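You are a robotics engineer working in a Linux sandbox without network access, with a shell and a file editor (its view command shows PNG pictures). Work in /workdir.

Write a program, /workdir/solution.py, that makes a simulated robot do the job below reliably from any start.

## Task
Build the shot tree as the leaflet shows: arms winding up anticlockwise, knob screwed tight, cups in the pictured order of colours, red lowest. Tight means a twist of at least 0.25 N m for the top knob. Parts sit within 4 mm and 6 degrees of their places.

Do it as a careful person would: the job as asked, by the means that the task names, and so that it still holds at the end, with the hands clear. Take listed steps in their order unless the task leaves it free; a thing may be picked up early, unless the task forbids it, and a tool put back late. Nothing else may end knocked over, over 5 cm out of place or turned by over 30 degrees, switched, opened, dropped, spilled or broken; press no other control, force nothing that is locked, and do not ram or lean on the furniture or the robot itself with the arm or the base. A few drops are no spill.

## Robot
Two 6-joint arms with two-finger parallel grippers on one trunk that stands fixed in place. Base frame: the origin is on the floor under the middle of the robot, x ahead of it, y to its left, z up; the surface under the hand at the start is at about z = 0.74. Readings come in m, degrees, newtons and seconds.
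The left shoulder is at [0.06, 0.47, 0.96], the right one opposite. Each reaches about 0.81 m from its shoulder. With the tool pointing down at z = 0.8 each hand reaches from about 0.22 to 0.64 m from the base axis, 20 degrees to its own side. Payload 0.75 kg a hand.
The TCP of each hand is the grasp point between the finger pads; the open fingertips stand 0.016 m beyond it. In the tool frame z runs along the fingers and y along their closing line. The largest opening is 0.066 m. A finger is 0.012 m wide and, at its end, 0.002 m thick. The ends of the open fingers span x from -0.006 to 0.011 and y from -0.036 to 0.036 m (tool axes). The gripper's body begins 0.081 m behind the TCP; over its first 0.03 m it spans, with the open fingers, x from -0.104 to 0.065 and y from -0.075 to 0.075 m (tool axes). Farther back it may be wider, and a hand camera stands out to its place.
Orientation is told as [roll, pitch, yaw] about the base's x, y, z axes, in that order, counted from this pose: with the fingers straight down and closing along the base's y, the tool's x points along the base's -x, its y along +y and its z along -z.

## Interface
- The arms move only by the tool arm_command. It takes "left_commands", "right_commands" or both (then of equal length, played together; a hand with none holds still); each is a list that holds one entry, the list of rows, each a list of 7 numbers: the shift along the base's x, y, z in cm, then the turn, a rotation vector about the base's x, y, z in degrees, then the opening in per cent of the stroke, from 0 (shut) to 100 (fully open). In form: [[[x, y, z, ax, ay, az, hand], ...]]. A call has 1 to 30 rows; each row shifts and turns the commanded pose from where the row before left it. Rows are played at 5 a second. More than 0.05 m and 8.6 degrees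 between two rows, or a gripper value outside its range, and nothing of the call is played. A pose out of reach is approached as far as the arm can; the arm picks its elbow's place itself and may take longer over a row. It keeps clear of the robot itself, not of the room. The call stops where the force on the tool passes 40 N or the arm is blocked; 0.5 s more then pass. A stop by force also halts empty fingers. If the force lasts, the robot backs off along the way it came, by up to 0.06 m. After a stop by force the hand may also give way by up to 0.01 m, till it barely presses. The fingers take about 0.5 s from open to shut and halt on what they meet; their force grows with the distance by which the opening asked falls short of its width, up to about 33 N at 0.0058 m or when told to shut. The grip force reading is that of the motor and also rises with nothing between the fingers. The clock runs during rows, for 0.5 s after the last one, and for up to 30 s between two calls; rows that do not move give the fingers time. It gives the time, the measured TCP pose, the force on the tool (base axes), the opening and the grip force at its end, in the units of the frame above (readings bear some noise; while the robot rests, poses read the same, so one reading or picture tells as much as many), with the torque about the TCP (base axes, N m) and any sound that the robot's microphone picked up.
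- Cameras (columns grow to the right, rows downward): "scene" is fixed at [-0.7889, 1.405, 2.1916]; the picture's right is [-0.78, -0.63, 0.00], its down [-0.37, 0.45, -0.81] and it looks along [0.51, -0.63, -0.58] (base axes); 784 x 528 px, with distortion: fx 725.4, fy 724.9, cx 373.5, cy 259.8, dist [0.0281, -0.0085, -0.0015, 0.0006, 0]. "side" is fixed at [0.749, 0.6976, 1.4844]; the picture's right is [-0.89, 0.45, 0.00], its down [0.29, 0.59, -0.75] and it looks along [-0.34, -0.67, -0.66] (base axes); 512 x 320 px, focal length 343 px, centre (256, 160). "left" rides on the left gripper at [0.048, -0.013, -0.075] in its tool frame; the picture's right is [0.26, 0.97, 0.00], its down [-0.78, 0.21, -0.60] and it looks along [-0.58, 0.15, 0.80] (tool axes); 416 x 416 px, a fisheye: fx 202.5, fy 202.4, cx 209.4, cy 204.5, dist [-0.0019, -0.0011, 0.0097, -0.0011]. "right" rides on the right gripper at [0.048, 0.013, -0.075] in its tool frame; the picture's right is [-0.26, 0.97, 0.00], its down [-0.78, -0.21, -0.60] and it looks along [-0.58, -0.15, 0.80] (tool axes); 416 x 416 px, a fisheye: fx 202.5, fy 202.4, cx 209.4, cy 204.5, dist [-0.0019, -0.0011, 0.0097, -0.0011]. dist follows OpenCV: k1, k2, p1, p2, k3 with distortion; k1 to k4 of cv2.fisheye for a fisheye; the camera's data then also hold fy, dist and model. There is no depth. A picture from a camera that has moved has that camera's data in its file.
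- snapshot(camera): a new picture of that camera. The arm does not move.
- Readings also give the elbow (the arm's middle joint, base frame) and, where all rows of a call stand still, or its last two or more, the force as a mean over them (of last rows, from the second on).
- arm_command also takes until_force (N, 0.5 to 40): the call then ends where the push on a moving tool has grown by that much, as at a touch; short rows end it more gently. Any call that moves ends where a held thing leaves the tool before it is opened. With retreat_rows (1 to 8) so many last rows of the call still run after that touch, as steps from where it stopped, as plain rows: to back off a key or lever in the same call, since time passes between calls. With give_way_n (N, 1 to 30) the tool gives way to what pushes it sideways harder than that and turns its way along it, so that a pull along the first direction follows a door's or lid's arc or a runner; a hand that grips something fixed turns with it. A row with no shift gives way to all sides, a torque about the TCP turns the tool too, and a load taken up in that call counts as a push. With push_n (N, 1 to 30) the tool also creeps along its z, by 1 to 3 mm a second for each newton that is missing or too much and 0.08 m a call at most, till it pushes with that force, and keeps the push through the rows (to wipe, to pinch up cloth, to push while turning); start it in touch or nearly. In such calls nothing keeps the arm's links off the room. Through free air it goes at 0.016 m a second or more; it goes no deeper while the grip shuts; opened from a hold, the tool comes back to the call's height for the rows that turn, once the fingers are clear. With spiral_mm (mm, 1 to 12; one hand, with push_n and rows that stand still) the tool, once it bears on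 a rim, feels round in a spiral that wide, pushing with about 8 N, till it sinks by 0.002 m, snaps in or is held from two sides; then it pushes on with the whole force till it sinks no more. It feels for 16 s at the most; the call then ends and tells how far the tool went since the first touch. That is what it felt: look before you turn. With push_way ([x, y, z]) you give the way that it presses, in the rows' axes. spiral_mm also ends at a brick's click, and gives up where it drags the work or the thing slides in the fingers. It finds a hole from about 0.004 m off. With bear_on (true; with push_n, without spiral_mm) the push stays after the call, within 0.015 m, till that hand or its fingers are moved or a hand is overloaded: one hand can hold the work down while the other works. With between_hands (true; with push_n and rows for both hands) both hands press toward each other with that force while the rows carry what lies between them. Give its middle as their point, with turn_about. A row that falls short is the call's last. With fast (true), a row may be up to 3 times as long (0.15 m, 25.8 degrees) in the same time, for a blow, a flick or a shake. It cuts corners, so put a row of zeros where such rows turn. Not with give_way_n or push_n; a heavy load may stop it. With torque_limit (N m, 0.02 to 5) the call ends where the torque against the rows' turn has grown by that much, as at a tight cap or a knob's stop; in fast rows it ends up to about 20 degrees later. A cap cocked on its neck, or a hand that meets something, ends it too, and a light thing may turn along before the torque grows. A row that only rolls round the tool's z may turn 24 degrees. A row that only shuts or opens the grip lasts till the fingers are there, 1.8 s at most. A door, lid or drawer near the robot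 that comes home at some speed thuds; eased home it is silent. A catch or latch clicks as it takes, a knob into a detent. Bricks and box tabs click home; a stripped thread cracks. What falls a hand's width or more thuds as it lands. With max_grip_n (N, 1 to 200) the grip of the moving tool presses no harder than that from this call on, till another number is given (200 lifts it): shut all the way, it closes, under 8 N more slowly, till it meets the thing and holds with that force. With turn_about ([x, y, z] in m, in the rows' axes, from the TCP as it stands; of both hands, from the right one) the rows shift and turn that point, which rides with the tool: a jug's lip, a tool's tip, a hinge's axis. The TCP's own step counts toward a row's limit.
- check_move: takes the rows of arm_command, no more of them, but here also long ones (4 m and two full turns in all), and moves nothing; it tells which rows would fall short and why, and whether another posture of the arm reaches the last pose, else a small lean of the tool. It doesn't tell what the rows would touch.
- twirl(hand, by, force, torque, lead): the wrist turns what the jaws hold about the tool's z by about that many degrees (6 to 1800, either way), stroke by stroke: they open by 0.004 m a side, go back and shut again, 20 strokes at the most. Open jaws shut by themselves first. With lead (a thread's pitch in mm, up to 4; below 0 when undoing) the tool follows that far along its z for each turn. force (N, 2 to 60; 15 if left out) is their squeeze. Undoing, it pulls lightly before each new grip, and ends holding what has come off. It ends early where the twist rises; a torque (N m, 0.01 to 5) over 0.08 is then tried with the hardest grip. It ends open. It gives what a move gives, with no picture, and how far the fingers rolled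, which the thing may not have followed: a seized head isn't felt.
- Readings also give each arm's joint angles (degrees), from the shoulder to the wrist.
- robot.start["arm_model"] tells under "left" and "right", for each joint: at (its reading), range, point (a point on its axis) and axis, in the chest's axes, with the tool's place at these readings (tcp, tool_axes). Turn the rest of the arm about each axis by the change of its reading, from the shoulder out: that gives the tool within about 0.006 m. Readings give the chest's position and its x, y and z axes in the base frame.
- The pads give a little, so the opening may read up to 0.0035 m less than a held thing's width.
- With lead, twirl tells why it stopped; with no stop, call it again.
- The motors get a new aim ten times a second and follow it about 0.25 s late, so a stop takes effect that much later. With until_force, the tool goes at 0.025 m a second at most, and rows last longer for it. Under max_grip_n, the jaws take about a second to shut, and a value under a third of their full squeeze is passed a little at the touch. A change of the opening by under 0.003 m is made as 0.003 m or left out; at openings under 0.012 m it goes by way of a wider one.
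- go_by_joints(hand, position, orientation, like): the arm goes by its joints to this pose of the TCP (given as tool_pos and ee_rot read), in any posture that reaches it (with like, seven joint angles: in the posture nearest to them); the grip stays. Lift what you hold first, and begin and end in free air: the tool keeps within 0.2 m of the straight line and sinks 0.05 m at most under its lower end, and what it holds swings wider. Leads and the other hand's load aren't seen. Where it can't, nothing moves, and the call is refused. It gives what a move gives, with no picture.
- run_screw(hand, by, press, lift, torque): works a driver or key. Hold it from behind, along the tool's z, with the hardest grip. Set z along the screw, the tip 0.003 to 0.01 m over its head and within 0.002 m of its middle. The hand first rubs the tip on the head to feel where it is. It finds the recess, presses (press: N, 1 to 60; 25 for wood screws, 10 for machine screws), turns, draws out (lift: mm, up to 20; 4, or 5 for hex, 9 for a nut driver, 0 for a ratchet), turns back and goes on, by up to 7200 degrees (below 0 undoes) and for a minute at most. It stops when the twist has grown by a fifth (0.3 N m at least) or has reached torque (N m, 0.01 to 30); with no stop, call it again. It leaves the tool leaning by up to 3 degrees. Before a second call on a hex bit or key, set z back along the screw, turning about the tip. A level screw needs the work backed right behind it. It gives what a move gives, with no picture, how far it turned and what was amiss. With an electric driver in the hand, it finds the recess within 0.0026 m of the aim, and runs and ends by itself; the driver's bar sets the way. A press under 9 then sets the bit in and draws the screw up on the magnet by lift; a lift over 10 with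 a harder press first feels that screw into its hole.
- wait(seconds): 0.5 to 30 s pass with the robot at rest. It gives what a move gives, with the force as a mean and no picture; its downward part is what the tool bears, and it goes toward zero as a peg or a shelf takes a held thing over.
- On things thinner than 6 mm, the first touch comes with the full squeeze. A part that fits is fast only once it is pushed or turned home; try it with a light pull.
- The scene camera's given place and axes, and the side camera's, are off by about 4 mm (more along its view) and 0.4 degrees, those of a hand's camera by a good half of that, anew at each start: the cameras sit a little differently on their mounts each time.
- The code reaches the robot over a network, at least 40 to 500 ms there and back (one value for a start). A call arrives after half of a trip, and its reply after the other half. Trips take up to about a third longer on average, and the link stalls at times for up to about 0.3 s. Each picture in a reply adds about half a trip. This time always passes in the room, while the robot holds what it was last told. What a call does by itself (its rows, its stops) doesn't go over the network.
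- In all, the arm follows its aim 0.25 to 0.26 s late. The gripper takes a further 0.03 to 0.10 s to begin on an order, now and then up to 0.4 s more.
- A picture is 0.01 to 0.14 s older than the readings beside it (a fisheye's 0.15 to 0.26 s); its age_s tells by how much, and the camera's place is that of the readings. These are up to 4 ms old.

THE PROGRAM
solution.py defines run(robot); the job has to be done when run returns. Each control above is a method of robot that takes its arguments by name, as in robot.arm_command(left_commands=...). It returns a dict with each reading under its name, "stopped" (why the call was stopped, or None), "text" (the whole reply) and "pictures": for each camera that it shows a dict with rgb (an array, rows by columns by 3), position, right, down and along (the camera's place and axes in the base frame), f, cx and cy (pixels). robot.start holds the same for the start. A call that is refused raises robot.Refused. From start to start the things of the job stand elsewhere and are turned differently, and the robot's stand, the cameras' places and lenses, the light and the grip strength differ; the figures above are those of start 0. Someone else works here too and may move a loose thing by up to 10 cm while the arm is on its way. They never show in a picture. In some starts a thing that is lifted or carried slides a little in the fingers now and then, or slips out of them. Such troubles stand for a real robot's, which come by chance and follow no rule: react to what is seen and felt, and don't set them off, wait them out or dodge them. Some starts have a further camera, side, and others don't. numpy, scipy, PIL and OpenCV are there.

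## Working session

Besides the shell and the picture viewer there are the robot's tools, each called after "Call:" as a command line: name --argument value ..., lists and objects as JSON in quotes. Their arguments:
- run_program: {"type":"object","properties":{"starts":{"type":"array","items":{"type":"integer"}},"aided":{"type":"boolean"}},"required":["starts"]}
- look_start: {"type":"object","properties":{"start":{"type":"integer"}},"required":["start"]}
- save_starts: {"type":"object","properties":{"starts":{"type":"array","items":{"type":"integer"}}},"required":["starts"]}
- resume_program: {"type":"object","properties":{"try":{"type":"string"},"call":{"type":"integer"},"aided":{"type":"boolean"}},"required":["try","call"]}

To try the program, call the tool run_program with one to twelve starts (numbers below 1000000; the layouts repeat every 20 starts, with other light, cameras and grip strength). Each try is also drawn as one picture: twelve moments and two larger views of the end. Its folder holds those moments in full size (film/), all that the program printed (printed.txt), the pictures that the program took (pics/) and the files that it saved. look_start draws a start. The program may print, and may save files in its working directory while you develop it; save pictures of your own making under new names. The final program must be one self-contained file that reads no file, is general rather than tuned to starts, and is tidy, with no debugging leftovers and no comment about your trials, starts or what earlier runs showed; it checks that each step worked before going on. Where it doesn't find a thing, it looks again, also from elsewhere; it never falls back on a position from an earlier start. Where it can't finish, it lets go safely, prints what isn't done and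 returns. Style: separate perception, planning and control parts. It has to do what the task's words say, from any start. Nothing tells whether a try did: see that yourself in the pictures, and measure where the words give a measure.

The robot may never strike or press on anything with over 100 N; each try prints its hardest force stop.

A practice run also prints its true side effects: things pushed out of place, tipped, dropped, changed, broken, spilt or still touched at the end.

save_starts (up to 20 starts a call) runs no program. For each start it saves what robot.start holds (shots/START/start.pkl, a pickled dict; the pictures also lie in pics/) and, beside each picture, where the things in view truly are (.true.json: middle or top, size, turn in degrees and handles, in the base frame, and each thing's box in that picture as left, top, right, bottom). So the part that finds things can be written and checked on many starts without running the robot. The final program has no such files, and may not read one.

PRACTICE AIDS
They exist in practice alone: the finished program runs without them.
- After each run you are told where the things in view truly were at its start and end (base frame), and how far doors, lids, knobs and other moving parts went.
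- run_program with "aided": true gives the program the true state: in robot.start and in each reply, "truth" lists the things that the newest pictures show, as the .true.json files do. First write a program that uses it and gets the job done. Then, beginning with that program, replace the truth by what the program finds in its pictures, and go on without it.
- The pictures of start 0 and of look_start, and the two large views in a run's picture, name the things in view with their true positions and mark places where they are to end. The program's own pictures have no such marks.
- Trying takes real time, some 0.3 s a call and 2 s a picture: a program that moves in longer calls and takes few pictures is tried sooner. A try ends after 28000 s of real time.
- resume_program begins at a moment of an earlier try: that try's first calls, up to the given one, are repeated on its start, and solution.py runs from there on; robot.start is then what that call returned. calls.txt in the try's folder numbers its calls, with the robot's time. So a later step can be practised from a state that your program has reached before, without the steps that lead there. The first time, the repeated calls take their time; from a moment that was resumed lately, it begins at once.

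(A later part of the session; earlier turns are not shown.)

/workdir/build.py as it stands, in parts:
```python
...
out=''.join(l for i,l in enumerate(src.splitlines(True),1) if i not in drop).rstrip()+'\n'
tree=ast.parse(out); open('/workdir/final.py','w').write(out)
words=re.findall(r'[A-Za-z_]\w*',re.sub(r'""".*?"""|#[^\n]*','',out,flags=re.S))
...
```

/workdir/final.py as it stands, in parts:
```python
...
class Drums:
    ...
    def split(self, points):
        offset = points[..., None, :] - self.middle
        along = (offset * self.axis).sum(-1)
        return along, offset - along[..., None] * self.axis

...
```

```bash
cd /workdir && sed -n 1880,2330p final.py
```

```text
        self.world.move(side, limb.q)
        if limb.miss > HELD_UP or self.planner.room(side).clearance(limb.q[None], limb.width)[0] < 0.015:
            self.rise_if_free(side, 0.04)
        if body:
            self.look_at_load(side)
            move = self.planner.rescue(body, {side: np.array([(invert(body.local), limb.width, 0)], Grasp)})
            if move.side is None:
                raise Trouble(f"nowhere to put the {body.name} down")
            self.put_down(body, side, move.pose)

    def withdraw(self):
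        """Leaves both hands empty and parked, as far as that can be done."""
        limb = self.limbs[self.active]
        for _ in range(3):
            try:
                self.free_hands()
                return self.travel(self.active, mirrored(self.active, PARK))
            except (Trouble, self.robot.Refused) as trouble:
                print("While withdrawing:", trouble)
        limb.grip(opening_for(limb.width))


# ======================================================================================================
# The job
# ======================================================================================================

OVER_STUD = STUD_TOP + 0.022
HIGHEST_HANGING = 0.135  # an arm that sticks higher up is pushed down to here by the next one
ON_STUD, KNOB_HOME = 0.2093, FIRST_SEAT + 8 * RING_HEIGHT  # the knob's bottom at both ends of the thread
# Heights of a part's bottom where it meets the top, is pushed to and counts as on; the turn that it is given there.
Entry = namedtuple("Entry", "top aim past turn")
ONTO_POST = Entry(POST_TOP, POST_SHOULDER - 0.006, POST_SHOULDER - 0.0025, 0.0)
ONTO_STUD = Entry(STUD_TOP, ON_STUD - 0.001, STUD_TOP - 0.002, 55 * DEG)
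SEATED, CLAMPED = spread((0.25, 0.25, 0.5), (0.6, 1.5, 2)), spread(0.25, (0.15, 0.15, 1))
TIGHT = 0.55  # N m as read, which leaves room for the joints' friction over the 0.25 N m that are asked for
# A weaker grip slips over the knurl before that; each ridge is a new try with all the twist that it can give.
LEAST_SLIP, SLIPPING_TURN = 0.32, 0.75 * TURN
LAST_STRETCH = 0.002
MOST_STEPS, MOST_TRIES = 70, 8


class Job:
    def __init__(self, robot):
        self.hands = Hands(robot)
        self.world, self.planner = self.hands.world, self.hands.planner
        self.tree = self.knob = None
        self.arms, self.cups, self.stack = [], [], []
        self.tight = False
        self.cleared = Counter()

    def on_post(self, height, yaw=0.0):
        return self.world.pose(self.tree) @ flat_pose(0, 0, yaw, height)

    def in_tree(self, body):
        return invert(self.world.pose(self.tree)) @ self.world.pose(body)

    def jolted(self, shift, turn):
        """The tree has been touched, so it and its arms may have moved by some mm and degrees."""
        self.world.loosen(self.tree, spread((shift, shift, 0), (0, 0, turn)))
        for arm in self.stack if not self.tight else ():
            self.world.loosen(arm, spread((0, 0, shift / 4), turn))

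    # ---- Getting to know the robot and the table ----

    def survey(self):
        hands, world = self.hands, self.world
        for side, limb in hands.limbs.items():
            start = forward(side, limb.q)[2]
            up = inverse(side, raised(start, max(0.31 - start[2, 3], 0)))
            limb.travel([up] if side == "right" else [up, mirrored(side, PARK)])
        views = []
        for side, limb in hands.limbs.items():
            for q in SURVEY:
                limb.travel([mirrored(side, q)])
                views.append(hands.picture(side))
            if side == "right":
                limb.travel([PARK])
        hands.active = "left"
        calibrate_roughly(world, views)
        rough = world.doubt.copy()
        find_parts(world, views)
        for view in views:
            world.observe(view)
        self.tree, self.knob = world.bodies[0], world.bodies[-1]
        self.arms = [body for body in world.bodies if body.shape is ARM]
        self.cups = sorted((b for b in world.bodies if b.shape is CUP), key=lambda b: COLOUR_ORDER.index(b.colour))
        for body in world.bodies:
            self.planner.extent.include(body)
        world.move("right", hands.limbs["right"].q)
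        if self.tree.lost:
            raise Trouble("cannot find the base with the post")
        close = self.sight_post()
        world.doubt = rough
        for body in world.bodies:
            if not body.lost:
                world.put(body, flat_pose(*body.local[:2, 3], yaw_of(body.local)), ON_TABLE)
        for view in views + close:
            world.observe(view)
        for side, limb in hands.limbs.items():
            world.move(side, limb.q)
        hands.find_lost()
        turn = flat_pose(0, 0, self.planner.tree_turn(self.tree, self.cups))
        world.put(self.tree, self.tree.local @ turn, spread((1, 1, 0.1), (0.05, 0.05, 0.7)))

    def sight_post(self):
        """Looks at the post from close by until it is plain how its facets are turned. Gives these views."""
        views = []
        for distance, steepness in ((0.13, 45), (0.12, 60), (0.14, 30)):
            for view in self.hands.view_from_above(self.on_post(0.185)[:3, 3], distance, steepness * DEG, 3):
                views.append(view)
                yaw = post_yaw(views, self.tree)
                if yaw is not None and len(views) > 1:
                    self.tree.local = flat_pose(*self.tree.local[:2, 3], yaw)
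                    return views
        raise Trouble("cannot make out the post's facets")

    def find_tree(self):
        hands = self.hands
        views = list(hands.view_from_above(self.on_post(0.1)[:3, 3], 0.3, 65 * DEG, 3))
        if not find_tree(self.world, views):
            raise Trouble("cannot find the tree")
        if all(arm.hanging for arm in self.stack):
            self.sight_post()
            self.world.put(self.tree, self.tree.local, spread((2, 2, 0.1), (0.05, 0.05, 1)))
        hands.look(hands.active)

    def recover(self):
        """Empties the hands, finds what is lost and sets fallen parts upright, the uppermost first."""
        self.hands.free_hands()
        if self.tree.lost:
            self.find_tree()
        self.hands.find_lost()
        for _ in range(3):
            for body in sorted(self.world.loose(), key=lambda b: -b.centre()[2]):
                if body.awry():
                    self.uncover(body)
                    self.clear_away(body)

    def task_for(self, body):
        """The grasps with which a part can be set in its place, and that place."""
        if body.shape is ARM:
            level = len(self.stack)
            lowest = max(seat(level)[2, 3], 0.165)
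            return THREADING_GRASPS, Goal(self.on_post(lowest, level * FACET)[None], OVER_STUD - lowest)
        if body.shape is KNOB:
            return SCREWING_GRASPS, Goal(all_round(self.on_post(ON_STUD)), KNOB_LIFT, clockwise(ONTO_STUD.turn))
        level = self.cups.index(body)
        arm = self.stack[level].local if level < len(self.stack) else seat(level)
        return GRASPS["cup"], Goal(all_round(self.on_post(0) @ arm @ IN_DISH), CUP_LIFT)

    def remoteness(self, body):
        """Level distance from the post's axis to a part."""
        balls = balls_of(body.shape)
        return (np.linalg.norm(moved(self.in_tree(body), balls[:, :3])[:, :2], axis=1) - balls[:, 3]).min()

    def roofed(self, body, level):
        """Whether the arm of a level would be in the way of lifting a part."""
        balls = balls_of(body.shape)
        points = moved(raised(self.in_tree(body), np.linspace(0, LIFT + 0.02, 8)), balls[:, :3])
        return (Drums([(ARM, seat(level))]).distance(points) - balls[:, 3]).min() < 0.008

    def clear_away(self, body):
        """Takes a part, if a hand can, to a place on the table where it is out of the way and easy to get at."""
        self.cleared[body] += not body.awry()
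        leg = self.planner.rescue(body) if body.awry() else self.planner.relay(body, *self.task_for(body))
        if leg.side:
            self.hands.shift(body, leg)

    def uncover(self, body):
        """Gives the hands a way to a part: clears away what blocks it, or else slides it out from where it is."""
        for blocker in self.planner.blockers(body):
            if self.cleared[blocker] < 3:
                self.clear_away(blocker)
        if not body.awry() and self.planner.access(body).side is None:
            move = self.planner.tug(body)
            if move.side:
                self.hands.tug(body, move)

    def make_room(self):
        """Clears away the parts that the tree would grow into or shut in."""
        for body in self.world.loose():
            too_near = body.shape is not ARM and self.remoteness(body) < CROWN
            if self.cleared[body] < 3 and (too_near or self.planner.shut_in(body)):
                self.uncover(body)
                self.clear_away(body)

    def fetch(self, body):
        self.uncover(body)
        return self.hands.bring(body, *self.task_for(body))

    def slip_on(self, body, side, yaw, entry):
        """Works a held part down over the post or the stud, with a wobble that grows from try to try."""
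        hands = self.hands

        def aim(height, off=np.eye(4)):
            return hands.tool_for(body, self.on_post(height, yaw) @ off)

        hands.carry_to_tree(body, side, self.on_post(OVER_STUD, yaw))
        for attempt in range(6):
            hands.glide(side, aim(entry.top + 0.003), pace=0.008)
            hands.align(side, lambda: aim(entry.top + 0.003), (0.0008, 0.0025, 0.8 * DEG))
            hands.check_tree()
            turns = entry.turn * eased(4 + 2 * attempt + int(entry.turn / (4.5 * DEG)))
            steps = [(height, 0) for height in np.linspace(entry.top, entry.aim, 6)] + [(entry.aim, t) for t in turns]
            sizes = np.sin(np.linspace(0, np.pi, len(steps))) * attempt
            hands.trace_path(side, np.array([
                aim(height, flat_pose(0.5 * MM * size * np.cos(1.3 * k), 0.5 * MM * size * np.sin(1.3 * k),
                                      0.7 * DEG * size * np.sin(0.9 * k) - turn))
                for k, ((height, turn), size) in enumerate(zip(steps, sizes))]), touching=True)
            self.jolted(0.2, 0.2)
            hands.look(side)
            if self.in_tree(body)[2, 3] < entry.past:
                return
            hands.rise(side, 0.01)
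        hands.rise(side, 0.03)
        raise Trouble(f"the {body.name} does not go on")

    # ---- Arms ----

    def mount_arm(self):
        """Puts the next arm on the post."""
        def effort(arm):
            direct, access = self.planner.direct(arm, *self.task_for(arm)), self.planner.access(arm)
            urgency = 4 * self.roofed(arm, level) - 8 * min(self.remoteness(arm), 0.25)
            return min(direct.cost, 4 + access.cost) - urgency

        self.make_room()
        level = len(self.stack)
        arm = min((arm for arm in self.arms if arm not in self.stack), key=effort)
        for other in self.world.loose():
            if other is not arm and self.cleared[other] < 3 and self.roofed(other, level):
                self.clear_away(other)
        side = self.fetch(arm).side
        self.slip_on(arm, side, level * FACET, ONTO_POST)
        self.lower(arm, side, level)
        if not arm.hanging:
            for below in range(level + 1):
                self.straighten(below)

    def lower(self, arm, side, level):
        """Guides a threaded arm down as far as the hand can follow; from there it slides or later arms push it."""
        hands, limb = self.hands, self.hands.limbs[side]
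        home = seat(level)[2, 3]

        def aim(height):
            return hands.tool_for(arm, raised(self.on_post(0, level * FACET), height))

        heights = np.linspace(ONTO_POST.aim - 0.005, home - 0.001, 40)
        q = self.world.readings(side, aim(heights))
        self.stack.append(arm)
        gaps = self.planner.room(side, self.stack).clearance(q, opening_for(limb.width))
        free = within_limits(q) & (gaps > 0.003)
        lowest = heights[max(np.argmin(np.r_[free, False]) - 1, 0)]
        press, near_enough = (0.0015, 0.003) if free.all() else (0, 0.012)
        height, gained = self.in_tree(arm)[2, 3], 0.0
        try:
            for stage in range(1, 8):  # a stage is long only if the one before went well
                if tilt_of(self.in_tree(arm)) > 2.5 * DEG:
                    hands.glide(side, aim(height), touching=True)  # a cocked ring would jam
                goal = max(height - 0.016 - 3 * max(gained, 0), lowest - press * stage)
                hands.glide(side, aim(goal), pace=0.006, touching=True)
                hands.look(side)
                gained, height = height - self.in_tree(arm)[2, 3], self.in_tree(arm)[2, 3]
                if height < lowest + near_enough:
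                    break
        finally:
            hands.let_go(arm, side, seat(level), SEATED, self.tree)
            arm.hanging = left = min(height, max(home + 0.01, HIGHEST_HANGING)) - home
            for below in self.stack:
                below.hanging = min(below.hanging, left) if left > 0.003 else 0.0
        hands.rise(side, OVER_STUD - height)
        self.jolted(0.4, 0.6)

    def straighten(self, level):
        """Takes a seated arm to the middle of its play on the post, by shutting the fingers round its dish."""
        hands, arm = self.hands, self.stack[level]
        off = yaw_of(invert(seat(level)) @ arm.local)
        if abs(off) < 1.5 * DEG:
            return

        def place():
            return self.on_post(0) @ seat(level)

        cost, side, grasp, _ = self.planner.direct(arm, STRAIGHTENING_GRASPS, Goal(place()[None], CUP_LIFT), False)
        if cost > 4:
            return
        hands.reach(arm, side, grasp, CUP_LIFT, place)
        hands.limbs[side].grip(0, SQUEEZE["straighten"])
        hands.let_go(arm, side, seat(level), SEATED, self.tree)
        for above in self.stack[level + 1:]:
            above.local = flat_pose(0, 0, -off) @ above.local
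            self.world.loosen(above, spread(0, (0, 0, 2)))
        hands.rise(side, CUP_LIFT)
        self.jolted(0.3, 0.3)
        hands.look(side)

    # ---- Knob ----

    def start_knob(self):
        """Sets the knob over the stud. Let go of there, it sinks onto the start of the thread."""
        hands, knob = self.hands, self.knob
        self.tight = False
        _, side, _, planned = self.fetch(knob)
        self.slip_on(knob, side, yaw_of(invert(self.on_post(0)) @ planned), ONTO_STUD)
        hands.let_go(knob, side, flat_pose(0, 0, 0, ON_STUD), spread((0.2, 0.2, 1), 0.3), self.tree)
        hands.rise(side, KNOB_LIFT)

    def screw_knob(self):
        """Turns the knob down in strokes about the post until it is tight."""
        hands, knob = self.hands, self.knob
        arc, (_, side, grasp, _) = self.planner.stroke(knob)
        if side is None:
            raise Trouble("no hand can turn the knob")

        def aim(turn=0.0, press=0.0):
            return self.world.pose(knob) @ flat_pose(0, 0, -turn, -THREAD_PITCH * turn / TURN - press) @ grasp["tool"]

        hands.reach(knob, side, grasp, KNOB_LIFT)
        limb, resists, tight, slipped = hands.limbs[side], False, False, 0.0
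        for _ in range(int(10 * TURN / arc)):
            limb.grip(0, SQUEEZE["knob"])
            knob.lost = abs(limb.width - 2 * KNOB_RADIUS) > 0.004
            if knob.lost:
                raise Trouble("the knob is not on the stud")
            if resists or knob.local[2, 3] < KNOB_HOME + LAST_STRETCH:
                turn, twist, slips = self.tighten(side, aim, arc)
                slipped += slips * turn
                resists, tight = slips or twist > TIGHT / 2, twist > TIGHT or slipped > SLIPPING_TURN
            else:
                path = np.array([aim(turn, 0.001) for turn in arc * eased(int(arc / (5 * DEG)))])
                limb.follow(self.world.readings(side, path), touching=True, torque_limit=0.15)
                turn, resists = arc, bool(limb.stopped)
            limb.grip(opening_for(2 * KNOB_RADIUS))
            self.world.move(side, limb.q)
            knob.local[2, 3] = max(knob.local[2, 3] - THREAD_PITCH * turn / TURN, KNOB_HOME)
            self.world.loosen(knob, spread((0, 0, 0.25), 0))
            self.jolted(0.5, 0.4)
            hands.glide(side, aim(), turn_pace=7 * DEG)
            hands.align(side, aim, (0.0012, 0.002, 3 * DEG), 0 if tight else 3)
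            if tight:
                break
        hands.rise(side, KNOB_LIFT)
        if not tight or knob.local[2, 3] > KNOB_HOME + 0.003:
            raise Trouble("the knob is not down and tight")
        self.tight = True
        for level, arm in enumerate(self.stack):  # they drooped in their play and are now pressed flat
            self.world.put(arm, flat_pose(0, 0, yaw_of(arm.local), seat(level)[2, 3]), CLAMPED, self.tree)
            arm.hanging = 0.0

    def tighten(self, side, aim, arc):
        """Turns the gripped knob in small steps. Gives the turn, the last twist and whether the fingers slipped."""
        limb = self.hands.limbs[side]
        turn, twists, widths = 0.0, [0.0], [limb.width]
        while turn < arc and np.mean(twists[-2:]) <= TIGHT:
            turn += np.interp(twists[-1], (0.2, 0.4), (8, 3)) * DEG
            self.hands.glide(side, aim(turn, 0.004), touching=True)  # pressing down keeps the base from walking
            twists.append(limb.twist())
            widths.append(limb.width)
            if np.linalg.norm((self.world.tool(side) - aim(turn))[:2, 3]) > 0.005:
                self.jolted(4, 3)
                break
        return turn, np.mean(twists[-2:]), max(twists) > LEAST_SLIP and np.ptp(widths) > 0.0006

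    # ---- Cups ----

    def in_dish(self, level):
        """Pose of a level's cup, from its place in the dish."""
        return invert(self.world.pose(self.stack[level]) @ IN_DISH) @ self.world.pose(self.cups[level])

    def off_floor(self, level):
        """How high the upper edge of a cup's foot is over the floor of its dish."""
        off = self.in_dish(level)
        return off[2, 3] + CUP_FOOT * tilt_of(off)

    def is_set(self, level):
        off = self.in_dish(level)
        return (not self.cups[level].lost and np.hypot(*off[:2, 3]) < 0.0035 and tilt_of(off) < 4 * DEG
                and abs(self.off_floor(level)) < 0.0025)

    def set_cup(self, level):
        hands, cup, arm = self.hands, self.cups[level], self.stack[level]
        _, side, _, planned = self.fetch(cup)
        place = IN_DISH @ flat_pose(0, 0, yaw_of(invert(self.world.pose(arm)) @ planned))

        def aim(height):
            return hands.tool_for(cup, self.world.pose(arm) @ raised(place, height))

        over_rim = DISH_HEIGHT - DISH_FLOOR + 0.005
        hands.carry_to_tree(cup, side, self.world.pose(arm) @ raised(place, CUP_LIFT))
        for most_fall in (0.003, 0.003, 0.003, 0.006, 0.006):  # a cup that falls in may stay leaning on the rim
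            hands.glide(side, aim(over_rim), pace=0.008)
            hands.align(side, lambda: aim(over_rim), (0.001, 0.0025, 1.5 * DEG))
            hands.set_down(cup, side, aim(-0.001))
            self.jolted(0.1, 0.1)
            hands.look(side)
            if self.off_floor(level) < most_fall:
                break
        else:
            hands.rise(side, CUP_LIFT)
            raise Trouble(f"the {cup.name} does not go into its dish")
        hands.let_go(cup, side, place, spread((1.8, 1.8, 1.2), (3.5, 3.5, 1)), arm)
        hands.rise(side, CUP_LIFT)
        hands.look(side)
        cup.lost |= not cup.seen

    # ---- The whole ----

    def to_do(self):
        """The steps that are still open, in their order, each with what it is to bring about."""
        steps = [(f"arm {level + 1} on the post", self.mount_arm) for level in range(len(self.stack), 8)]
        if self.knob.holder is not self.tree:
            steps.append(("knob on the stud", self.start_knob))
        if self.knob.holder is not self.tree or not self.tight:
            steps.append(("knob tight", self.screw_knob))
        return steps + [(f"{cup.name} in its dish", partial(self.set_cup, level)) for level, cup in enumerate(self.cups)
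                        if level >= len(self.stack) or not self.is_set(level)]

    def inspect(self):
        """Looks at the whole tree once more, and gives the steps that turn out to be open."""
        list(self.hands.view_from_above(self.on_post(0.12)[:3, 3], 0.3, 55 * DEG, 2))
        return self.to_do()

    def build(self):
        hands, before, in_vain = self.hands, np.inf, 0
        self.survey()
        for _ in range(MOST_STEPS):
            steps = self.to_do() or self.inspect()
            before, in_vain = len(steps), 0 if len(steps) < before else in_vain + 1
            if not steps or in_vain >= MOST_TRIES:
                break
            try:
                self.recover()
                for _, step in self.to_do()[:1]:
                    step()
            except Trouble as trouble:
                print("Setback:", trouble)
                self.planner.shunned[hands.active].append(self.world.tool(hands.active))


def run(robot):
    job = Job(robot)
    try:
        job.build()
    except (Trouble, robot.Refused) as trouble:
        print("Stopping:", trouble)
    job.hands.withdraw()
    undone = [name for name, _ in job.to_do()] if job.knob else ["the whole tree"]
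    print("Not done: " + ", ".join(undone) if undone else "The shot tree is built.")
```

```bash
cd /workdir && python3 - <<'E'
s=open('build.py').read()
s=s.replace("tree=ast.parse(out); open(","out=re.sub(r'\\n{4,}','\\n\\n\\n',out)\ntree=ast.parse(out); open(")
open('build.py','w').write(s)
E
cp final.py /tmp/final_before.py; python3 build.py; diff /tmp/final_before.py final.py; grep -n "trace(" final.py; grep -n "open(\|import os\|pickle" final.py; cp final.py solution.py; cp -r src old/src_050; cp final.py old/final_050.py
```

```text
once only: []
undefined side top
undefined sign top
undefined x top
undefined y top
undefined z top
undefined piece top
undefined c top
undefined a top
undefined b top
undefined azimuth top
undefined roll top
undefined tilt top
undefined on_top top
lines 2325 long: []
318,319d317
< 
< 
792:        unsure = np.sqrt(np.trace(self.doubt[body.slot, body.slot][:3, :3]))
```

Call:
run_program --starts '[1410,1411,1412,1413,1414,1415,1416,1417,1418,1419]'

```text
start 1410: the program ran to its end; ended at 1583 s after 737 calls; force stops 0; side effects: none; picture: runs/050_start1410/film.png
truly, at the start (base frame, m): tree arm middle [0.301, 0.193, 0.75], turned 77.0 degrees; red shot cup middle [0.547, -0.14, 0.768], turned 1.0 degrees; tree arm middle [0.288, -0.229, 0.75], turned -101.0 degrees; orange shot cup middle [0.383, 0.357, 0.768], turned 122.0 degrees; tree arm middle [0.394, 0.207, 0.75], turned 87.0 degrees; yellow shot cup middle [0.52, -0.447, 0.768], turned 77.0 degrees; tree arm middle [0.42, -0.187, 0.75], turned -87.0 degrees; green shot cup middle [0.483, 0.4, 0.768], turned 178.0 degrees; tree arm middle [0.524, 0.216, 0.75], turned -178.0 degrees; teal shot cup middle [0.502, -0.231, 0.768],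 turned -31.0 degrees; tree arm middle [0.545, -0.322, 0.75], turned 11.0 degrees; blue shot cup middle [0.568, 0.423, 0.768], turned -3.0 degrees; tree arm middle [0.625, 0.114, 0.75], turned 177.0 degrees; purple shot cup middle [0.384, -0.332, 0.768], turned -176.0 degrees; tree arm middle [0.633, -0.012, 0.75], turned 63.0 degrees; pink shot cup middle [0.616, 0.335, 0.768], turned 141.0 degrees
truly, at the end (base frame, m): tree arm middle [0.43, 0.027, 0.805], turned 134.0 degrees; red shot cup middle [0.467, 0.088, 0.806], turned -73.0 degrees; tree arm middle [0.501, -0.047, 0.889], turned -47.0 degrees; orange shot cup middle [0.398, 0.06, 0.827], turned -43.0 degrees; tree arm middle [0.466, 0.042, 0.784], turned 89.0 degrees; yellow shot cup middle [0.368, -0.009, 0.848], turned 15.0 degrees; tree arm middle [0.414, -0.009, 0.826], turned 179.0 degrees; green shot cup middle [0.395, -0.078, 0.869], turned 88.0 degrees; tree arm middle [0.517, -0.011, 0.91], turned -2.0 degrees; teal shot cup middle [0.465, -0.107, 0.89], turned -31.0 degrees; tree arm middle [0.429, -0.046, 0.847], turned -136.0 degrees; blue shot cup middle [0.533, -0.081, 0.911], turned 26.0 degrees; tree arm middle [0.503, 0.025, 0.931], turned 43.0 degrees; purple shot cup middle [0.564, -0.012, 0.932], turned 167.0 degrees; tree arm middle [0.465, -0.061, 0.868], turned -91.0 degrees; pink shot cup middle [0.538, 0.057, 0.953], turned 45.0 degrees
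Setback: the arm slipped out of the left hand
The shot tree is built.

start 1411: the program ran to its end; ended at 1469 s after 795 calls; force stops 0; side effects: none; picture: runs/050_start1411/film.png
truly, at the start (base frame, m): tree arm middle [0.323, 0.012, 0.75], turned -91.0 degrees; red shot cup middle [0.652, -0.467, 0.768], turned 75.0 degrees; tree arm middle [0.328, -0.334, 0.75], turned -93.0 degrees; orange shot cup middle [0.386, 0.232, 0.768], turned 69.0 degrees; tree arm middle [0.362, -0.158, 0.75], turned 58.0 degrees; yellow shot cup middle [0.467, -0.527, 0.768], turned -163.0 degrees; tree arm middle [0.426, -0.328, 0.75], turned -92.0 degrees; green shot cup middle [0.528, 0.093, 0.768], turned 138.0 degrees; tree arm middle [0.671, -0.087, 0.75], turned -79.0 degrees; teal shot cup middle [0.583, -0.513, 0.768], turned 176.0 degrees; tree arm middle [0.527, -0.302, 0.75], turned 85.0 degrees; blue shot cup middle [0.393, 0.158, 0.768], turned -153.0 degrees; tree arm middle [0.655, 0.239, 0.75], turned -27.0 degrees; purple shot cup middle [0.375, -0.457, 0.768], turned 104.0 degrees; tree arm middle [0.62, -0.339, 0.75], turned -96.0 degrees; pink shot cup middle [0.479, 0.286, 0.768], turned 1.0 degrees
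truly, at the end (base frame, m): tree arm middle [0.509, -0.17, 0.847], turned -100.0 degrees; red shot cup middle [0.461, -0.04, 0.806], turned 36.0 degrees; tree arm middle [0.568, -0.129, 0.889], turned -11.0 degrees; orange shot cup middle [0.42, -0.105, 0.827], turned -56.0 degrees; tree arm middle [0.488, -0.078, 0.784], turned 125.0 degrees; yellow shot cup middle [0.438, -0.177, 0.848], turned 52.0 degrees; tree arm middle [0.476, -0.149, 0.826], turned -145.0 degrees; green shot cup middle [0.501, -0.216, 0.869], turned 143.0 degrees; tree arm middle [0.56, -0.091, 0.91], turned 34.0 degrees; teal shot cup middle [0.574, -0.2, 0.89], turned -152.0 degrees; tree arm middle [0.467, -0.111, 0.805], turned 170.0 degrees; blue shot cup middle [0.615, -0.139, 0.911], turned -148.0 degrees; tree arm middle [0.527, -0.069, 0.931], turned 79.0 degrees; purple shot cup middle [0.599, -0.064, 0.932], turned 123.0 degrees; tree arm middle [0.547, -0.162, 0.868], turned -55.0 degrees; pink shot cup middle [0.537, -0.024, 0.953], turned -69.0 degrees
The shot tree is built.

start 1412: the program ran to its end; ended at 1389 s after 743 calls; force stops 0; side effects: none; picture: runs/050_start1412/film.png
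truly, at the start (base frame, m): tree arm middle [0.303, 0.05, 0.75], turned 92.0 degrees; red shot cup middle [0.347, -0.274, 0.768], turned 132.0 degrees; tree arm middle [0.358, -0.426, 0.75], turned -117.0 degrees; orange shot cup middle [0.313, 0.208, 0.768], turned 49.0 degrees; tree arm middle [0.438, 0.029, 0.75], turned 178.0 degrees; yellow shot cup middle [0.572, -0.562, 0.768], turned -126.0 degrees; tree arm middle [0.646, -0.394, 0.75], turned 91.0 degrees; green shot cup middle [0.335, 0.323, 0.768], turned 150.0 degrees; tree arm middle [0.512, 0.165, 0.75], turned -42.0 degrees; teal shot cup middle [0.528, -0.452, 0.768], turned 119.0 degrees; tree arm middle [0.473, -0.294, 0.75], turned 93.0 degrees; blue shot cup middle [0.634, 0.019, 0.768], turned 143.0 degrees; tree arm middle [0.677, 0.146, 0.75], turned 30.0 degrees; purple shot cup middle [0.302, -0.542, 0.768], turned -9.0 degrees; tree arm middle [0.605, -0.217, 0.75], turned -106.0 degrees; pink shot cup middle [0.52, 0.354, 0.768], turned -170.0 degrees
truly, at the end (base frame, m): tree arm middle [0.429, -0.146, 0.826], turned -135.0 degrees; red shot cup middle [0.399, -0.039, 0.806], turned -4.0 degrees; tree arm middle [0.465, -0.161, 0.847], turned -91.0 degrees; orange shot cup middle [0.368, -0.111, 0.827], turned -41.0 degrees; tree arm middle [0.517, -0.111, 0.889], turned -2.0 degrees; yellow shot cup middle [0.397, -0.178, 0.848], turned -156.0 degrees; tree arm middle [0.502, -0.147, 0.868], turned -46.0 degrees; green shot cup middle [0.465, -0.207, 0.869], turned 165.0 degrees; tree arm middle [0.503, -0.074, 0.91], turned 43.0 degrees; teal shot cup middle [0.533, -0.181, 0.89], turned 119.0 degrees; tree arm middle [0.43, -0.072, 0.784], turned 134.0 degrees; blue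 shot cup middle [0.565, -0.112, 0.911], turned -175.0 degrees; tree arm middle [0.467, -0.058, 0.931], turned 88.0 degrees; purple shot cup middle [0.537, -0.043, 0.932], turned 154.0 degrees; tree arm middle [0.414, -0.11, 0.805], turned 180.0 degrees; pink shot cup middle [0.469, -0.013, 0.953], turned 113.0 degrees
Setback: the knob is not where it was
The shot tree is built.

start 1413: the program ran to its end; ended at 1555 s after 797 calls; force stops 0; side effects: none; picture: runs/050_start1413/film.png
truly, at the start (base frame, m): tree arm middle [0.332, 0.288, 0.75], turned 23.0 degrees; red shot cup middle [0.429, -0.375, 0.768], turned 9.0 degrees; tree arm middle [0.307, -0.153, 0.75], turned 66.0 degrees; orange shot cup middle [0.308, 0.407, 0.768], turned -117.0 degrees; tree arm middle [0.318, 0.035, 0.75], turned -78.0 degrees; yellow shot cup middle [0.56, -0.429, 0.768], turned 56.0 degrees; tree arm middle [0.417, -0.217, 0.75], turned -91.0 degrees; green shot cup middle [0.468, 0.37, 0.768], turned -164.0 degrees; tree arm middle [0.489, 0.219, 0.75], turned 91.0 degrees; teal shot cup middle [0.429, -0.499, 0.768], turned -28.0 degrees; tree arm middle [0.532, -0.248, 0.75], turned -114.0 degrees; blue shot cup middle [0.545, 0.406, 0.768], turned 86.0 degrees; tree arm middle [0.609, 0.268, 0.75], turned -44.0 degrees; purple shot cup middle [0.34, -0.33, 0.768], turned 157.0 degrees; tree arm middle [0.648, -0.031, 0.75], turned 50.0 degrees; pink shot cup middle [0.655, 0.14, 0.768], turned 44.0 degrees
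truly, at the end (base frame, m): tree arm middle [0.503, 0.025, 0.931], turned 43.0 degrees; red shot cup middle [0.467, 0.088, 0.806], turned -15.0 degrees; tree arm middle [0.414, -0.01, 0.826], turned 179.0 degrees; orange shot cup middle [0.396, 0.06, 0.827], turned 63.0 degrees; tree arm middle [0.466, 0.041, 0.784], turned 89.0 degrees; yellow shot cup middle [0.368, -0.008, 0.848], turned 60.0 degrees; tree arm middle [0.429, 0.026, 0.805], turned 134.0 degrees; green shot cup middle [0.397, -0.079, 0.869], turned 109.0 degrees; tree arm middle [0.429, -0.046, 0.847], turned -136.0 degrees; teal shot cup middle [0.464, -0.109, 0.89], turned -74.0 degrees; tree arm middle [0.501, -0.048, 0.889], turned -47.0 degrees; blue shot cup middle [0.533, -0.081, 0.911], turned 129.0 degrees; tree arm middle [0.517, -0.012, 0.91], turned -2.0 degrees; purple shot cup middle [0.564, -0.013, 0.932], turned 139.0 degrees; tree arm middle [0.465, -0.062, 0.868], turned -91.0 degrees; pink shot cup middle [0.536, 0.056, 0.953], turned 29.0 degrees
Setback: the arm slipped out of the right hand
The shot tree is built.

start 1414: the program ran to its end; ended at 1366 s after 687 calls; force stops 0; side effects: none; picture: runs/050_start1414/film.png
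truly, at the start (base frame, m): tree arm middle [0.474, 0.28, 0.75], turned 90.0 degrees; red shot cup middle [0.306, -0.467, 0.768], turned 18.0 degrees; tree arm middle [0.285, -0.257, 0.75], turned -82.0 degrees; orange shot cup middle [0.559, 0.36, 0.768], turned 149.0 degrees; tree arm middle [0.335, 0.185, 0.75], turned 118.0 degrees; yellow shot cup middle [0.589, -0.357, 0.768], turned 52.0 degrees; tree arm middle [0.288, -0.093, 0.75], turned 126.0 degrees; green shot cup middle [0.337, 0.5, 0.768], turned -67.0 degrees; tree arm middle [0.611, 0.455, 0.75], turned -18.0 degrees; teal shot cup middle [0.384, -0.382, 0.768], turned -146.0 degrees; tree arm middle [0.535, -0.234, 0.75], turned 121.0 degrees; blue shot cup middle [0.457, 0.436, 0.768], turned 119.0 degrees; tree arm middle [0.637, 0.244, 0.75], turned -169.0 degrees; purple shot cup middle [0.414, -0.148, 0.768], turned 6.0 degrees; tree arm middle [0.632, 0.071, 0.75], turned -27.0 degrees; pink shot cup middle [0.311, 0.419, 0.768], turned -114.0 degrees
truly, at the end (base frame, m): tree arm middle [0.5, -0.048, 0.889], turned -47.0 degrees; red shot cup middle [0.467, 0.089, 0.806], turned 109.0 degrees; tree arm middle [0.413, -0.01, 0.826], turned 179.0 degrees; orange shot cup middle [0.396, 0.059, 0.827], turned 0.0 degrees; tree arm middle [0.428, -0.046, 0.847], turned -136.0 degrees; yellow shot cup middle [0.368, -0.008, 0.848], turned 51.0 degrees; tree arm middle [0.465, 0.041, 0.784], turned 89.0 degrees; green shot cup middle [0.395, -0.079, 0.869], turned 173.0 degrees; tree arm middle [0.516, -0.012, 0.91], turned -2.0 degrees; teal shot cup middle [0.463, -0.107, 0.89], turned 138.0 degrees; tree arm middle [0.429, 0.026, 0.805], turned 135.0 degrees; blue shot cup middle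 [0.532, -0.081, 0.911], turned 117.0 degrees; tree arm middle [0.503, 0.024, 0.931], turned 42.0 degrees; purple shot cup middle [0.562, -0.014, 0.932], turned -25.0 degrees; tree arm middle [0.464, -0.062, 0.868], turned -91.0 degrees; pink shot cup middle [0.538, 0.054, 0.953], turned 123.0 degrees
Setback: the arm is not where it was
The shot tree is built.

start 1415: the program ran to its end; ended at 1555 s after 651 calls; force stops 0; side effects: none; picture: runs/050_start1415/film.png
truly, at the start (base frame, m): tree arm middle [0.316, 0.094, 0.75], turned -109.0 degrees; red shot cup middle [0.474, -0.398, 0.768], turned -171.0 degrees; tree arm middle [0.325, -0.19, 0.75], turned -97.0 degrees; orange shot cup middle [0.42, 0.41, 0.768], turned 86.0 degrees; tree arm middle [0.402, 0.201, 0.75], turned 87.0 degrees; yellow shot cup middle [0.573, -0.15, 0.768], turned 47.0 degrees; tree arm middle [0.412, -0.192, 0.75], turned -92.0 degrees; green shot cup middle [0.538, 0.322, 0.768], turned -154.0 degrees; tree arm middle [0.495, 0.168, 0.75], turned 79.0 degrees; teal shot cup middle [0.35, -0.441, 0.768], turned 44.0 degrees; tree arm middle [0.484, -0.236, 0.75], turned -90.0 degrees; blue shot cup middle [0.455, 0.316, 0.768], turned 163.0 degrees; tree arm middle [0.664, 0.273, 0.75], turned 100.0 degrees; purple shot cup middle [0.285, -0.367, 0.768], turned 78.0 degrees; tree arm middle [0.581, -0.335, 0.75], turned -68.0 degrees; pink shot cup middle [0.626, 0.062, 0.768], turned 59.0 degrees
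truly, at the end (base frame, m): tree arm middle [0.502, -0.047, 0.847], turned -46.0 degrees; red shot cup middle [0.368, -0.008, 0.806], turned 127.0 degrees; tree arm middle [0.429, -0.045, 0.805], turned -136.0 degrees; orange shot cup middle [0.397, -0.078, 0.827], turned 9.0 degrees; tree arm middle [0.504, 0.025, 0.889], turned 43.0 degrees; yellow shot cup middle [0.464, -0.108, 0.848], turned -14.0 degrees; tree arm middle [0.415, -0.009, 0.784], turned 179.0 degrees; green shot cup middle [0.534, -0.079, 0.869], turned -111.0 degrees; tree arm middle [0.468, 0.042, 0.91], turned 88.0 degrees; teal shot cup middle [0.565, -0.013, 0.89], turned 58.0 degrees; tree arm middle [0.465, -0.061, 0.826], turned -91.0 degrees; blue shot cup middle [0.538, 0.056, 0.911], turned 67.0 degrees; tree arm middle [0.431, 0.028, 0.931], turned 132.0 degrees; purple shot cup middle [0.471, 0.089, 0.932], turned -149.0 degrees; tree arm middle [0.518, -0.011, 0.868], turned -1.0 degrees; pink shot cup middle [0.4, 0.062, 0.953], turned -4.0 degrees
The shot tree is built.

start 1416: the program ran to its end; ended at 1627 s after 727 calls; force stops 0; side effects: none; picture: runs/050_start1416/film.png
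truly, at the start (base frame, m): tree arm middle [0.291, 0.192, 0.75], turned -68.0 degrees; red shot cup middle [0.304, -0.469, 0.768], turned -131.0 degrees; tree arm middle [0.313, -0.24, 0.75], turned 77.0 degrees; orange shot cup middle [0.515, 0.326, 0.768], turned -41.0 degrees; tree arm middle [0.402, 0.096, 0.75], turned 87.0 degrees; yellow shot cup middle [0.629, -0.515, 0.768], turned 74.0 degrees; tree arm middle [0.407, -0.285, 0.75], turned -96.0 degrees; green shot cup middle [0.415, 0.36, 0.768], turned 50.0 degrees; tree arm middle [0.5, 0.125, 0.75], turned -120.0 degrees; teal shot cup middle [0.403, -0.471, 0.768], turned -154.0 degrees; tree arm middle [0.496, -0.319, 0.75], turned -86.0 degrees; blue shot cup middle [0.547, 0.009, 0.768], turned -5.0 degrees; tree arm middle [0.665, -0.136, 0.75], turned 23.0 degrees; purple shot cup middle [0.428, -0.59, 0.768], turned 28.0 degrees; tree arm middle [0.62, -0.273, 0.75], turned 77.0 degrees; pink shot cup middle [0.667, 0.345, 0.768], turned 115.0 degrees
truly, at the end (base frame, m): tree arm middle [0.467, -0.058, 0.931], turned 88.0 degrees; red shot cup middle [0.396, -0.038, 0.806], turned 109.0 degrees; tree arm middle [0.429, -0.146, 0.826], turned -135.0 degrees; orange shot cup middle [0.368, -0.11, 0.827], turned -148.0 degrees; tree arm middle [0.517, -0.111, 0.889], turned -2.0 degrees; yellow shot cup middle [0.397, -0.179, 0.848], turned 45.0 degrees; tree arm middle [0.43, -0.073, 0.784], turned 134.0 degrees; green shot cup middle [0.465, -0.207, 0.869], turned -12.0 degrees; tree arm middle [0.503, -0.074, 0.91], turned 43.0 degrees; teal shot cup middle [0.535, -0.18, 0.89], turned -169.0 degrees; tree arm middle [0.414, -0.109, 0.805], turned 179.0 degrees; blue shot cup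 middle [0.564, -0.112, 0.911], turned 70.0 degrees; tree arm middle [0.465, -0.161, 0.847], turned -91.0 degrees; purple shot cup middle [0.538, -0.042, 0.932], turned -168.0 degrees; tree arm middle [0.502, -0.147, 0.868], turned -46.0 degrees; pink shot cup middle [0.469, -0.013, 0.953], turned 53.0 degrees
The shot tree is built.

start 1417: the program ran to its end; ended at 1593 s after 768 calls; force stops 0; side effects: none; picture: runs/050_start1417/film.png
truly, at the start (base frame, m): tree arm middle [0.305, 0.285, 0.75], turned -85.0 degrees; red shot cup middle [0.539, -0.325, 0.768], turned 71.0 degrees; tree arm middle [0.292, -0.219, 0.75], turned -84.0 degrees; orange shot cup middle [0.393, 0.364, 0.768], turned -179.0 degrees; tree arm middle [0.659, 0.075, 0.75], turned 20.0 degrees; yellow shot cup middle [0.287, -0.343, 0.768], turned 159.0 degrees; tree arm middle [0.421, -0.254, 0.75], turned -63.0 degrees; green shot cup middle [0.529, 0.42, 0.768], turned 132.0 degrees; tree arm middle [0.668, 0.251, 0.75], turned 91.0 degrees; teal shot cup middle [0.561, -0.413, 0.768], turned 106.0 degrees; tree arm middle [0.313, -0.033, 0.75], turned 60.0 degrees; blue shot cup middle [0.407, 0.163, 0.768], turned 104.0 degrees; tree arm middle [0.508, 0.222, 0.75], turned 112.0 degrees; purple shot cup middle [0.411, -0.388, 0.768], turned -138.0 degrees; tree arm middle [0.63, -0.162, 0.75], turned -101.0 degrees; pink shot cup middle [0.645, 0.398, 0.768], turned -107.0 degrees
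truly, at the end (base frame, m): tree arm middle [0.465, -0.062, 0.868], turned -91.0 degrees; red shot cup middle [0.468, 0.087, 0.806], turned 161.0 degrees; tree arm middle [0.429, -0.046, 0.847], turned -136.0 degrees; orange shot cup middle [0.398, 0.058, 0.827], turned 16.0 degrees; tree arm middle [0.517, -0.012, 0.91], turned -2.0 degrees; yellow shot cup middle [0.369, -0.009, 0.848], turned 65.0 degrees; tree arm middle [0.415, -0.01, 0.826], turned 180.0 degrees; green shot cup middle [0.396, -0.079, 0.869], turned 41.0 degrees; tree arm middle [0.503, 0.025, 0.931], turned 43.0 degrees; teal shot cup middle [0.465, -0.109, 0.89], turned 60.0 degrees; tree arm middle [0.467, 0.041, 0.784], turned 89.0 degrees; blue shot cup middle [0.534, -0.081, 0.911], turned 132.0 degrees; tree arm middle [0.43, 0.026, 0.805], turned 135.0 degrees; purple shot cup middle [0.564, -0.013, 0.932], turned -140.0 degrees; tree arm middle [0.502, -0.048, 0.889], turned -47.0 degrees; pink shot cup middle [0.538, 0.057, 0.953], turned 176.0 degrees
Setback: the yellow cup is not where it was
The shot tree is built.

start 1418: the program ran to its end; ended at 1481 s after 767 calls; force stops 0; side effects: none; picture: runs/050_start1418/film.png
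truly, at the start (base frame, m): tree arm middle [0.304, -0.043, 0.75], turned -51.0 degrees; red shot cup middle [0.512, -0.455, 0.768], turned -22.0 degrees; tree arm middle [0.29, -0.349, 0.75], turned 116.0 degrees; orange shot cup middle [0.489, 0.311, 0.768], turned 125.0 degrees; tree arm middle [0.336, 0.083, 0.75], turned 170.0 degrees; yellow shot cup middle [0.518, -0.55, 0.768], turned -2.0 degrees; tree arm middle [0.409, -0.344, 0.75], turned -86.0 degrees; green shot cup middle [0.394, 0.301, 0.768], turned -41.0 degrees; tree arm middle [0.653, 0.078, 0.75], turned -4.0 degrees; teal shot cup middle [0.406, -0.226, 0.768], turned -178.0 degrees; tree arm middle [0.492, -0.303, 0.75], turned -91.0 degrees; blue shot cup middle [0.377, 0.202, 0.768], turned -42.0 degrees; tree arm middle [0.595, 0.226, 0.75], turned -58.0 degrees; purple shot cup middle [0.292, -0.486, 0.768], turned -156.0 degrees; tree arm middle [0.586, -0.376, 0.75], turned 86.0 degrees; pink shot cup middle [0.466, 0.209, 0.768], turned 78.0 degrees
truly, at the end (base frame, m): tree arm middle [0.435, -0.075, 0.784], turned 129.0 degrees; red shot cup middle [0.407, -0.038, 0.806], turned -118.0 degrees; tree arm middle [0.499, -0.156, 0.868], turned -52.0 degrees; orange shot cup middle [0.37, -0.106, 0.827], turned 15.0 degrees; tree arm middle [0.518, -0.122, 0.889], turned -7.0 degrees; yellow shot cup middle [0.392, -0.178, 0.848], turned -144.0 degrees; tree arm middle [0.427, -0.148, 0.826], turned -141.0 degrees; green shot cup middle [0.457, -0.213, 0.869], turned -32.0 degrees; tree arm middle [0.508, -0.084, 0.91], turned 38.0 degrees; teal shot cup middle [0.529, -0.192, 0.89], turned 160.0 degrees; tree arm middle [0.416, -0.11, 0.805], turned 174.0 degrees; blue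 shot cup middle [0.565, -0.126, 0.911], turned -34.0 degrees; tree arm middle [0.474, -0.064, 0.931], turned 83.0 degrees; purple shot cup middle [0.545, -0.055, 0.932], turned -163.0 degrees; tree arm middle [0.462, -0.167, 0.847], turned -96.0 degrees; pink shot cup middle [0.48, -0.019, 0.953], turned 11.0 degrees
The shot tree is built.

start 1419: the program ran to its end; ended at 1498 s after 723 calls; force stops 0; side effects: none; picture: runs/050_start1419/film.png
truly, at the start (base frame, m): tree arm middle [0.291, 0.208, 0.75], turned 95.0 degrees; red shot cup middle [0.308, -0.353, 0.768], turned -102.0 degrees; tree arm middle [0.282, -0.052, 0.75], turned 113.0 degrees; orange shot cup middle [0.468, 0.137, 0.768], turned 45.0 degrees; tree arm middle [0.472, 0.27, 0.75], turned 161.0 degrees; yellow shot cup middle [0.608, -0.307, 0.768], turned -174.0 degrees; tree arm middle [0.37, -0.228, 0.75], turned -73.0 degrees; green shot cup middle [0.308, 0.448, 0.768], turned -35.0 degrees; tree arm middle [0.703, 0.352, 0.75], turned 154.0 degrees; teal shot cup middle [0.504, -0.404, 0.768], turned -2.0 degrees; tree arm middle [0.494, -0.269, 0.75], turned -50.0 degrees; blue shot cup middle [0.709, 0.155, 0.768], turned -100.0 degrees; tree arm middle [0.583, 0.082, 0.75], turned -92.0 degrees; purple shot cup middle [0.406, -0.5, 0.768], turned 46.0 degrees; tree arm middle [0.617, -0.126, 0.75], turned -82.0 degrees; pink shot cup middle [0.474, 0.451, 0.768], turned 153.0 degrees
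truly, at the end (base frame, m): tree arm middle [0.517, -0.011, 0.91], turned -2.0 degrees; red shot cup middle [0.466, 0.089, 0.806], turned -176.0 degrees; tree arm middle [0.466, 0.042, 0.784], turned 90.0 degrees; orange shot cup middle [0.396, 0.061, 0.827], turned -149.0 degrees; tree arm middle [0.501, -0.047, 0.889], turned -47.0 degrees; yellow shot cup middle [0.368, -0.008, 0.848], turned -175.0 degrees; tree arm middle [0.429, 0.027, 0.805], turned 135.0 degrees; green shot cup middle [0.396, -0.078, 0.869], turned -155.0 degrees; tree arm middle [0.503, 0.026, 0.931], turned 44.0 degrees; teal shot cup middle [0.465, -0.107, 0.89], turned -63.0 degrees; tree arm middle [0.414, -0.008, 0.826], turned 179.0 degrees; blue shot cup middle [0.532, -0.079, 0.911], turned 77.0 degrees; tree arm middle [0.428, -0.045, 0.847], turned -136.0 degrees; purple shot cup middle [0.563, -0.012, 0.932], turned 58.0 degrees; tree arm middle [0.465, -0.061, 0.868], turned -91.0 degrees; pink shot cup middle [0.536, 0.057, 0.953], turned 34.0 degrees
Setback: the purple cup is not where it was
The shot tree is built.
```

```bash
cd /workdir && cat y1.py; PYTHONPATH=. python3 y1.py 050 1410 1411 1412 1413 1414 1415 1416 1417 1418 1419; ls runs/050_start1410; cmp solution.py old/final_050.py && echo same
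```

```text
import harness,sys,re,collections
run=int(sys.argv[1])
for s in sys.argv[2:]:
    L=harness.log(run,int(s)); c=collections.Counter()
    for i,(n,k,r) in enumerate(L):
        t=r.get('text','')
        for l in t.split('\n'):
            if re.search('sound|thud|crack|click|heard|microph',l,re.I) and i: print(s,i,l[:150])
        if r.get('stopped'): c[r['stopped'][:50]]+=1
    print(s,dict(c))
calls.txt
film
film.png
pics
printed.txt
solution.py
sameTraceback (most recent call last):
  File "/workdir/y1.py", line 1, in <module>
    import harness,sys,re,collections
  File "/workdir/harness.py", line 1, in <module>
    import pickle,sys,glob,time,traceback,types,cv2,numpy as np
ModuleNotFoundError: No module named 'cv2'
```

View /workdir/runs/050_start1411/film.png

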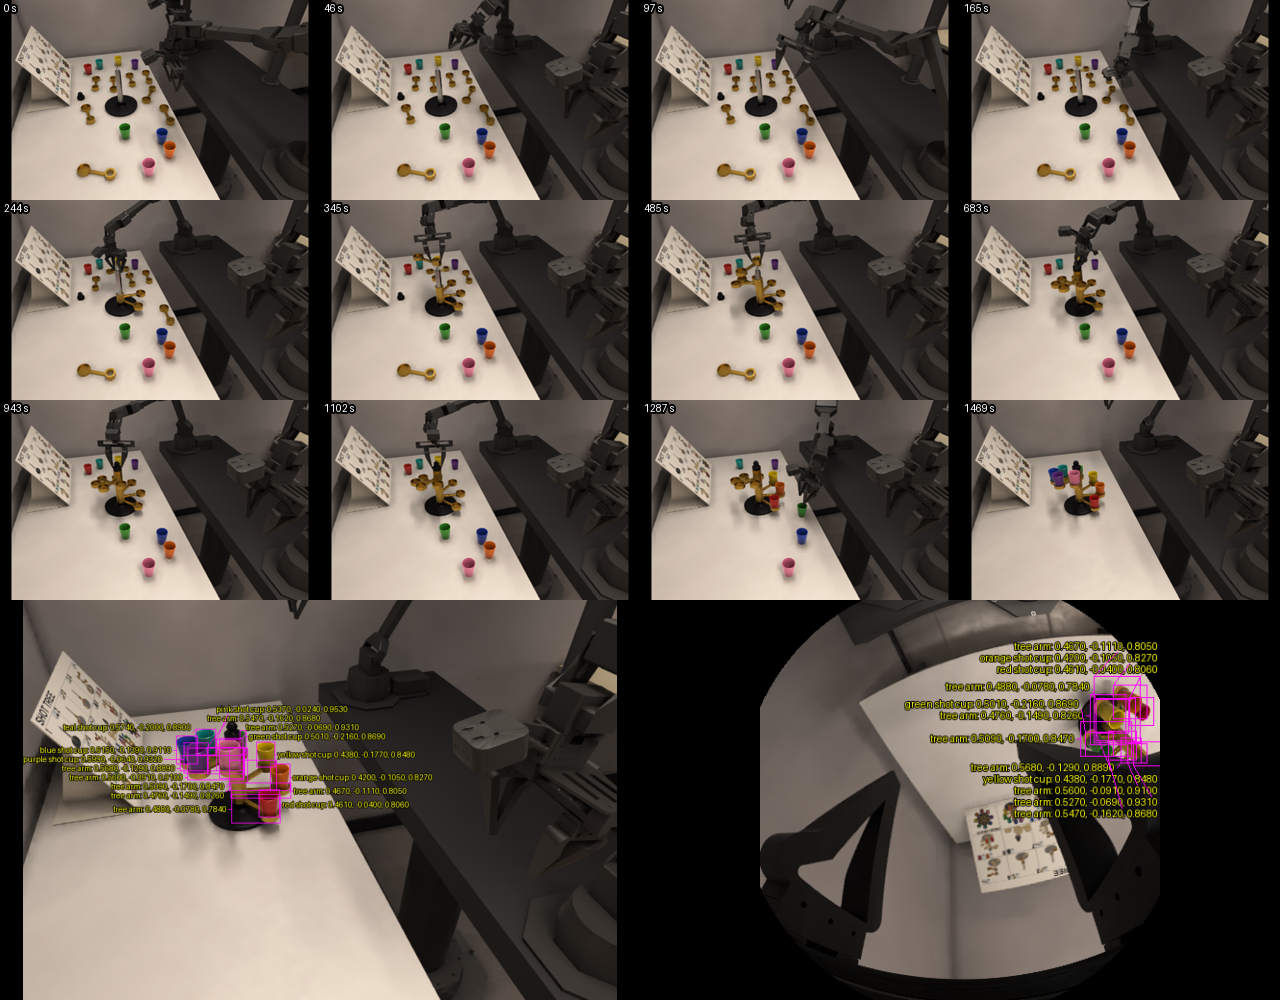

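```bash
cd /workdir && head -5 runs/050_start1410/calls.txt; for s in 1410 1411 1412 1413 1414 1415 1416 1417 1418 1419; do echo "== $s"; grep -i -c "thud\|crack" runs/050_start$s/calls.txt; cat runs/050_start$s/printed.txt; done; grep -i "thud\|crack" runs/050_start14*/calls.txt | head; ls runs/050_start1410/film; ls shots | head -50
```

```text
1 1.5 s arm_command
2 5.3 s arm_command
3 11.4 s arm_command
4 11.7 s snapshot
5 17.3 s arm_command
== 1410
0
Setback: the arm slipped out of the left hand
The shot tree is built.
== 1411
0
The shot tree is built.
== 1412
0
Setback: the knob is not where it was
The shot tree is built.
== 1413
0
Setback: the arm slipped out of the right hand
The shot tree is built.
== 1414
0
Setback: the arm is not where it was
The shot tree is built.
== 1415
0
The shot tree is built.
== 1416
0
The shot tree is built.
== 1417
0
Setback: the yellow cup is not where it was
The shot tree is built.
== 1418
0
The shot tree is built.
== 1419
0
Setback: the purple cup is not where it was
The shot tree is built.
00_0s.png
01_42s.png
02_92s.png
03_178s.png
04_253s.png
05_364s.png
06_510s.png
07_716s.png
08_939s.png
09_1162s.png
10_1368s.png
11_1583s.png
0
1
10
11
12
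13
14
15
16
17
18
19
2
3
4
5
6
7
8
9
```

```bash
cd /workdir && cat > z1.py <<'E'
import cv2,glob,numpy as np
tiles=[]
for s in range(1410,1420):
    fs=sorted(glob.glob(f'runs/050_start{s}/film/*'))
    print(s,[f.split('/')[-1] for f in fs][-3:],cv2.imread(fs[-1]).shape)
E
python3 z1.py
```

```text
1410 ['09_1162s.png', '10_1368s.png', '11_1583s.png'] (400, 640, 3)
1411 ['09_1102s.png', '10_1287s.png', '11_1469s.png'] (400, 640, 3)
1412 ['09_1054s.png', '10_1232s.png', '11_1389s.png'] (400, 640, 3)
1413 ['09_1136s.png', '10_1333s.png', '11_1555s.png'] (400, 640, 3)
1414 ['09_1061s.png', '10_1178s.png', '11_1366s.png'] (400, 640, 3)
1415 ['09_1101s.png', '10_1361s.png', '11_1555s.png'] (400, 640, 3)
1416 ['09_1134s.png', '10_1399s.png', '11_1627s.png'] (400, 640, 3)
1417 ['09_1111s.png', '10_1371s.png', '11_1593s.png'] (400, 640, 3)
1418 ['09_1137s.png', '10_1332s.png', '11_1481s.png'] (400, 640, 3)
1419 ['09_1126s.png', '10_1324s.png', '11_1498s.png'] (400, 640, 3)
```

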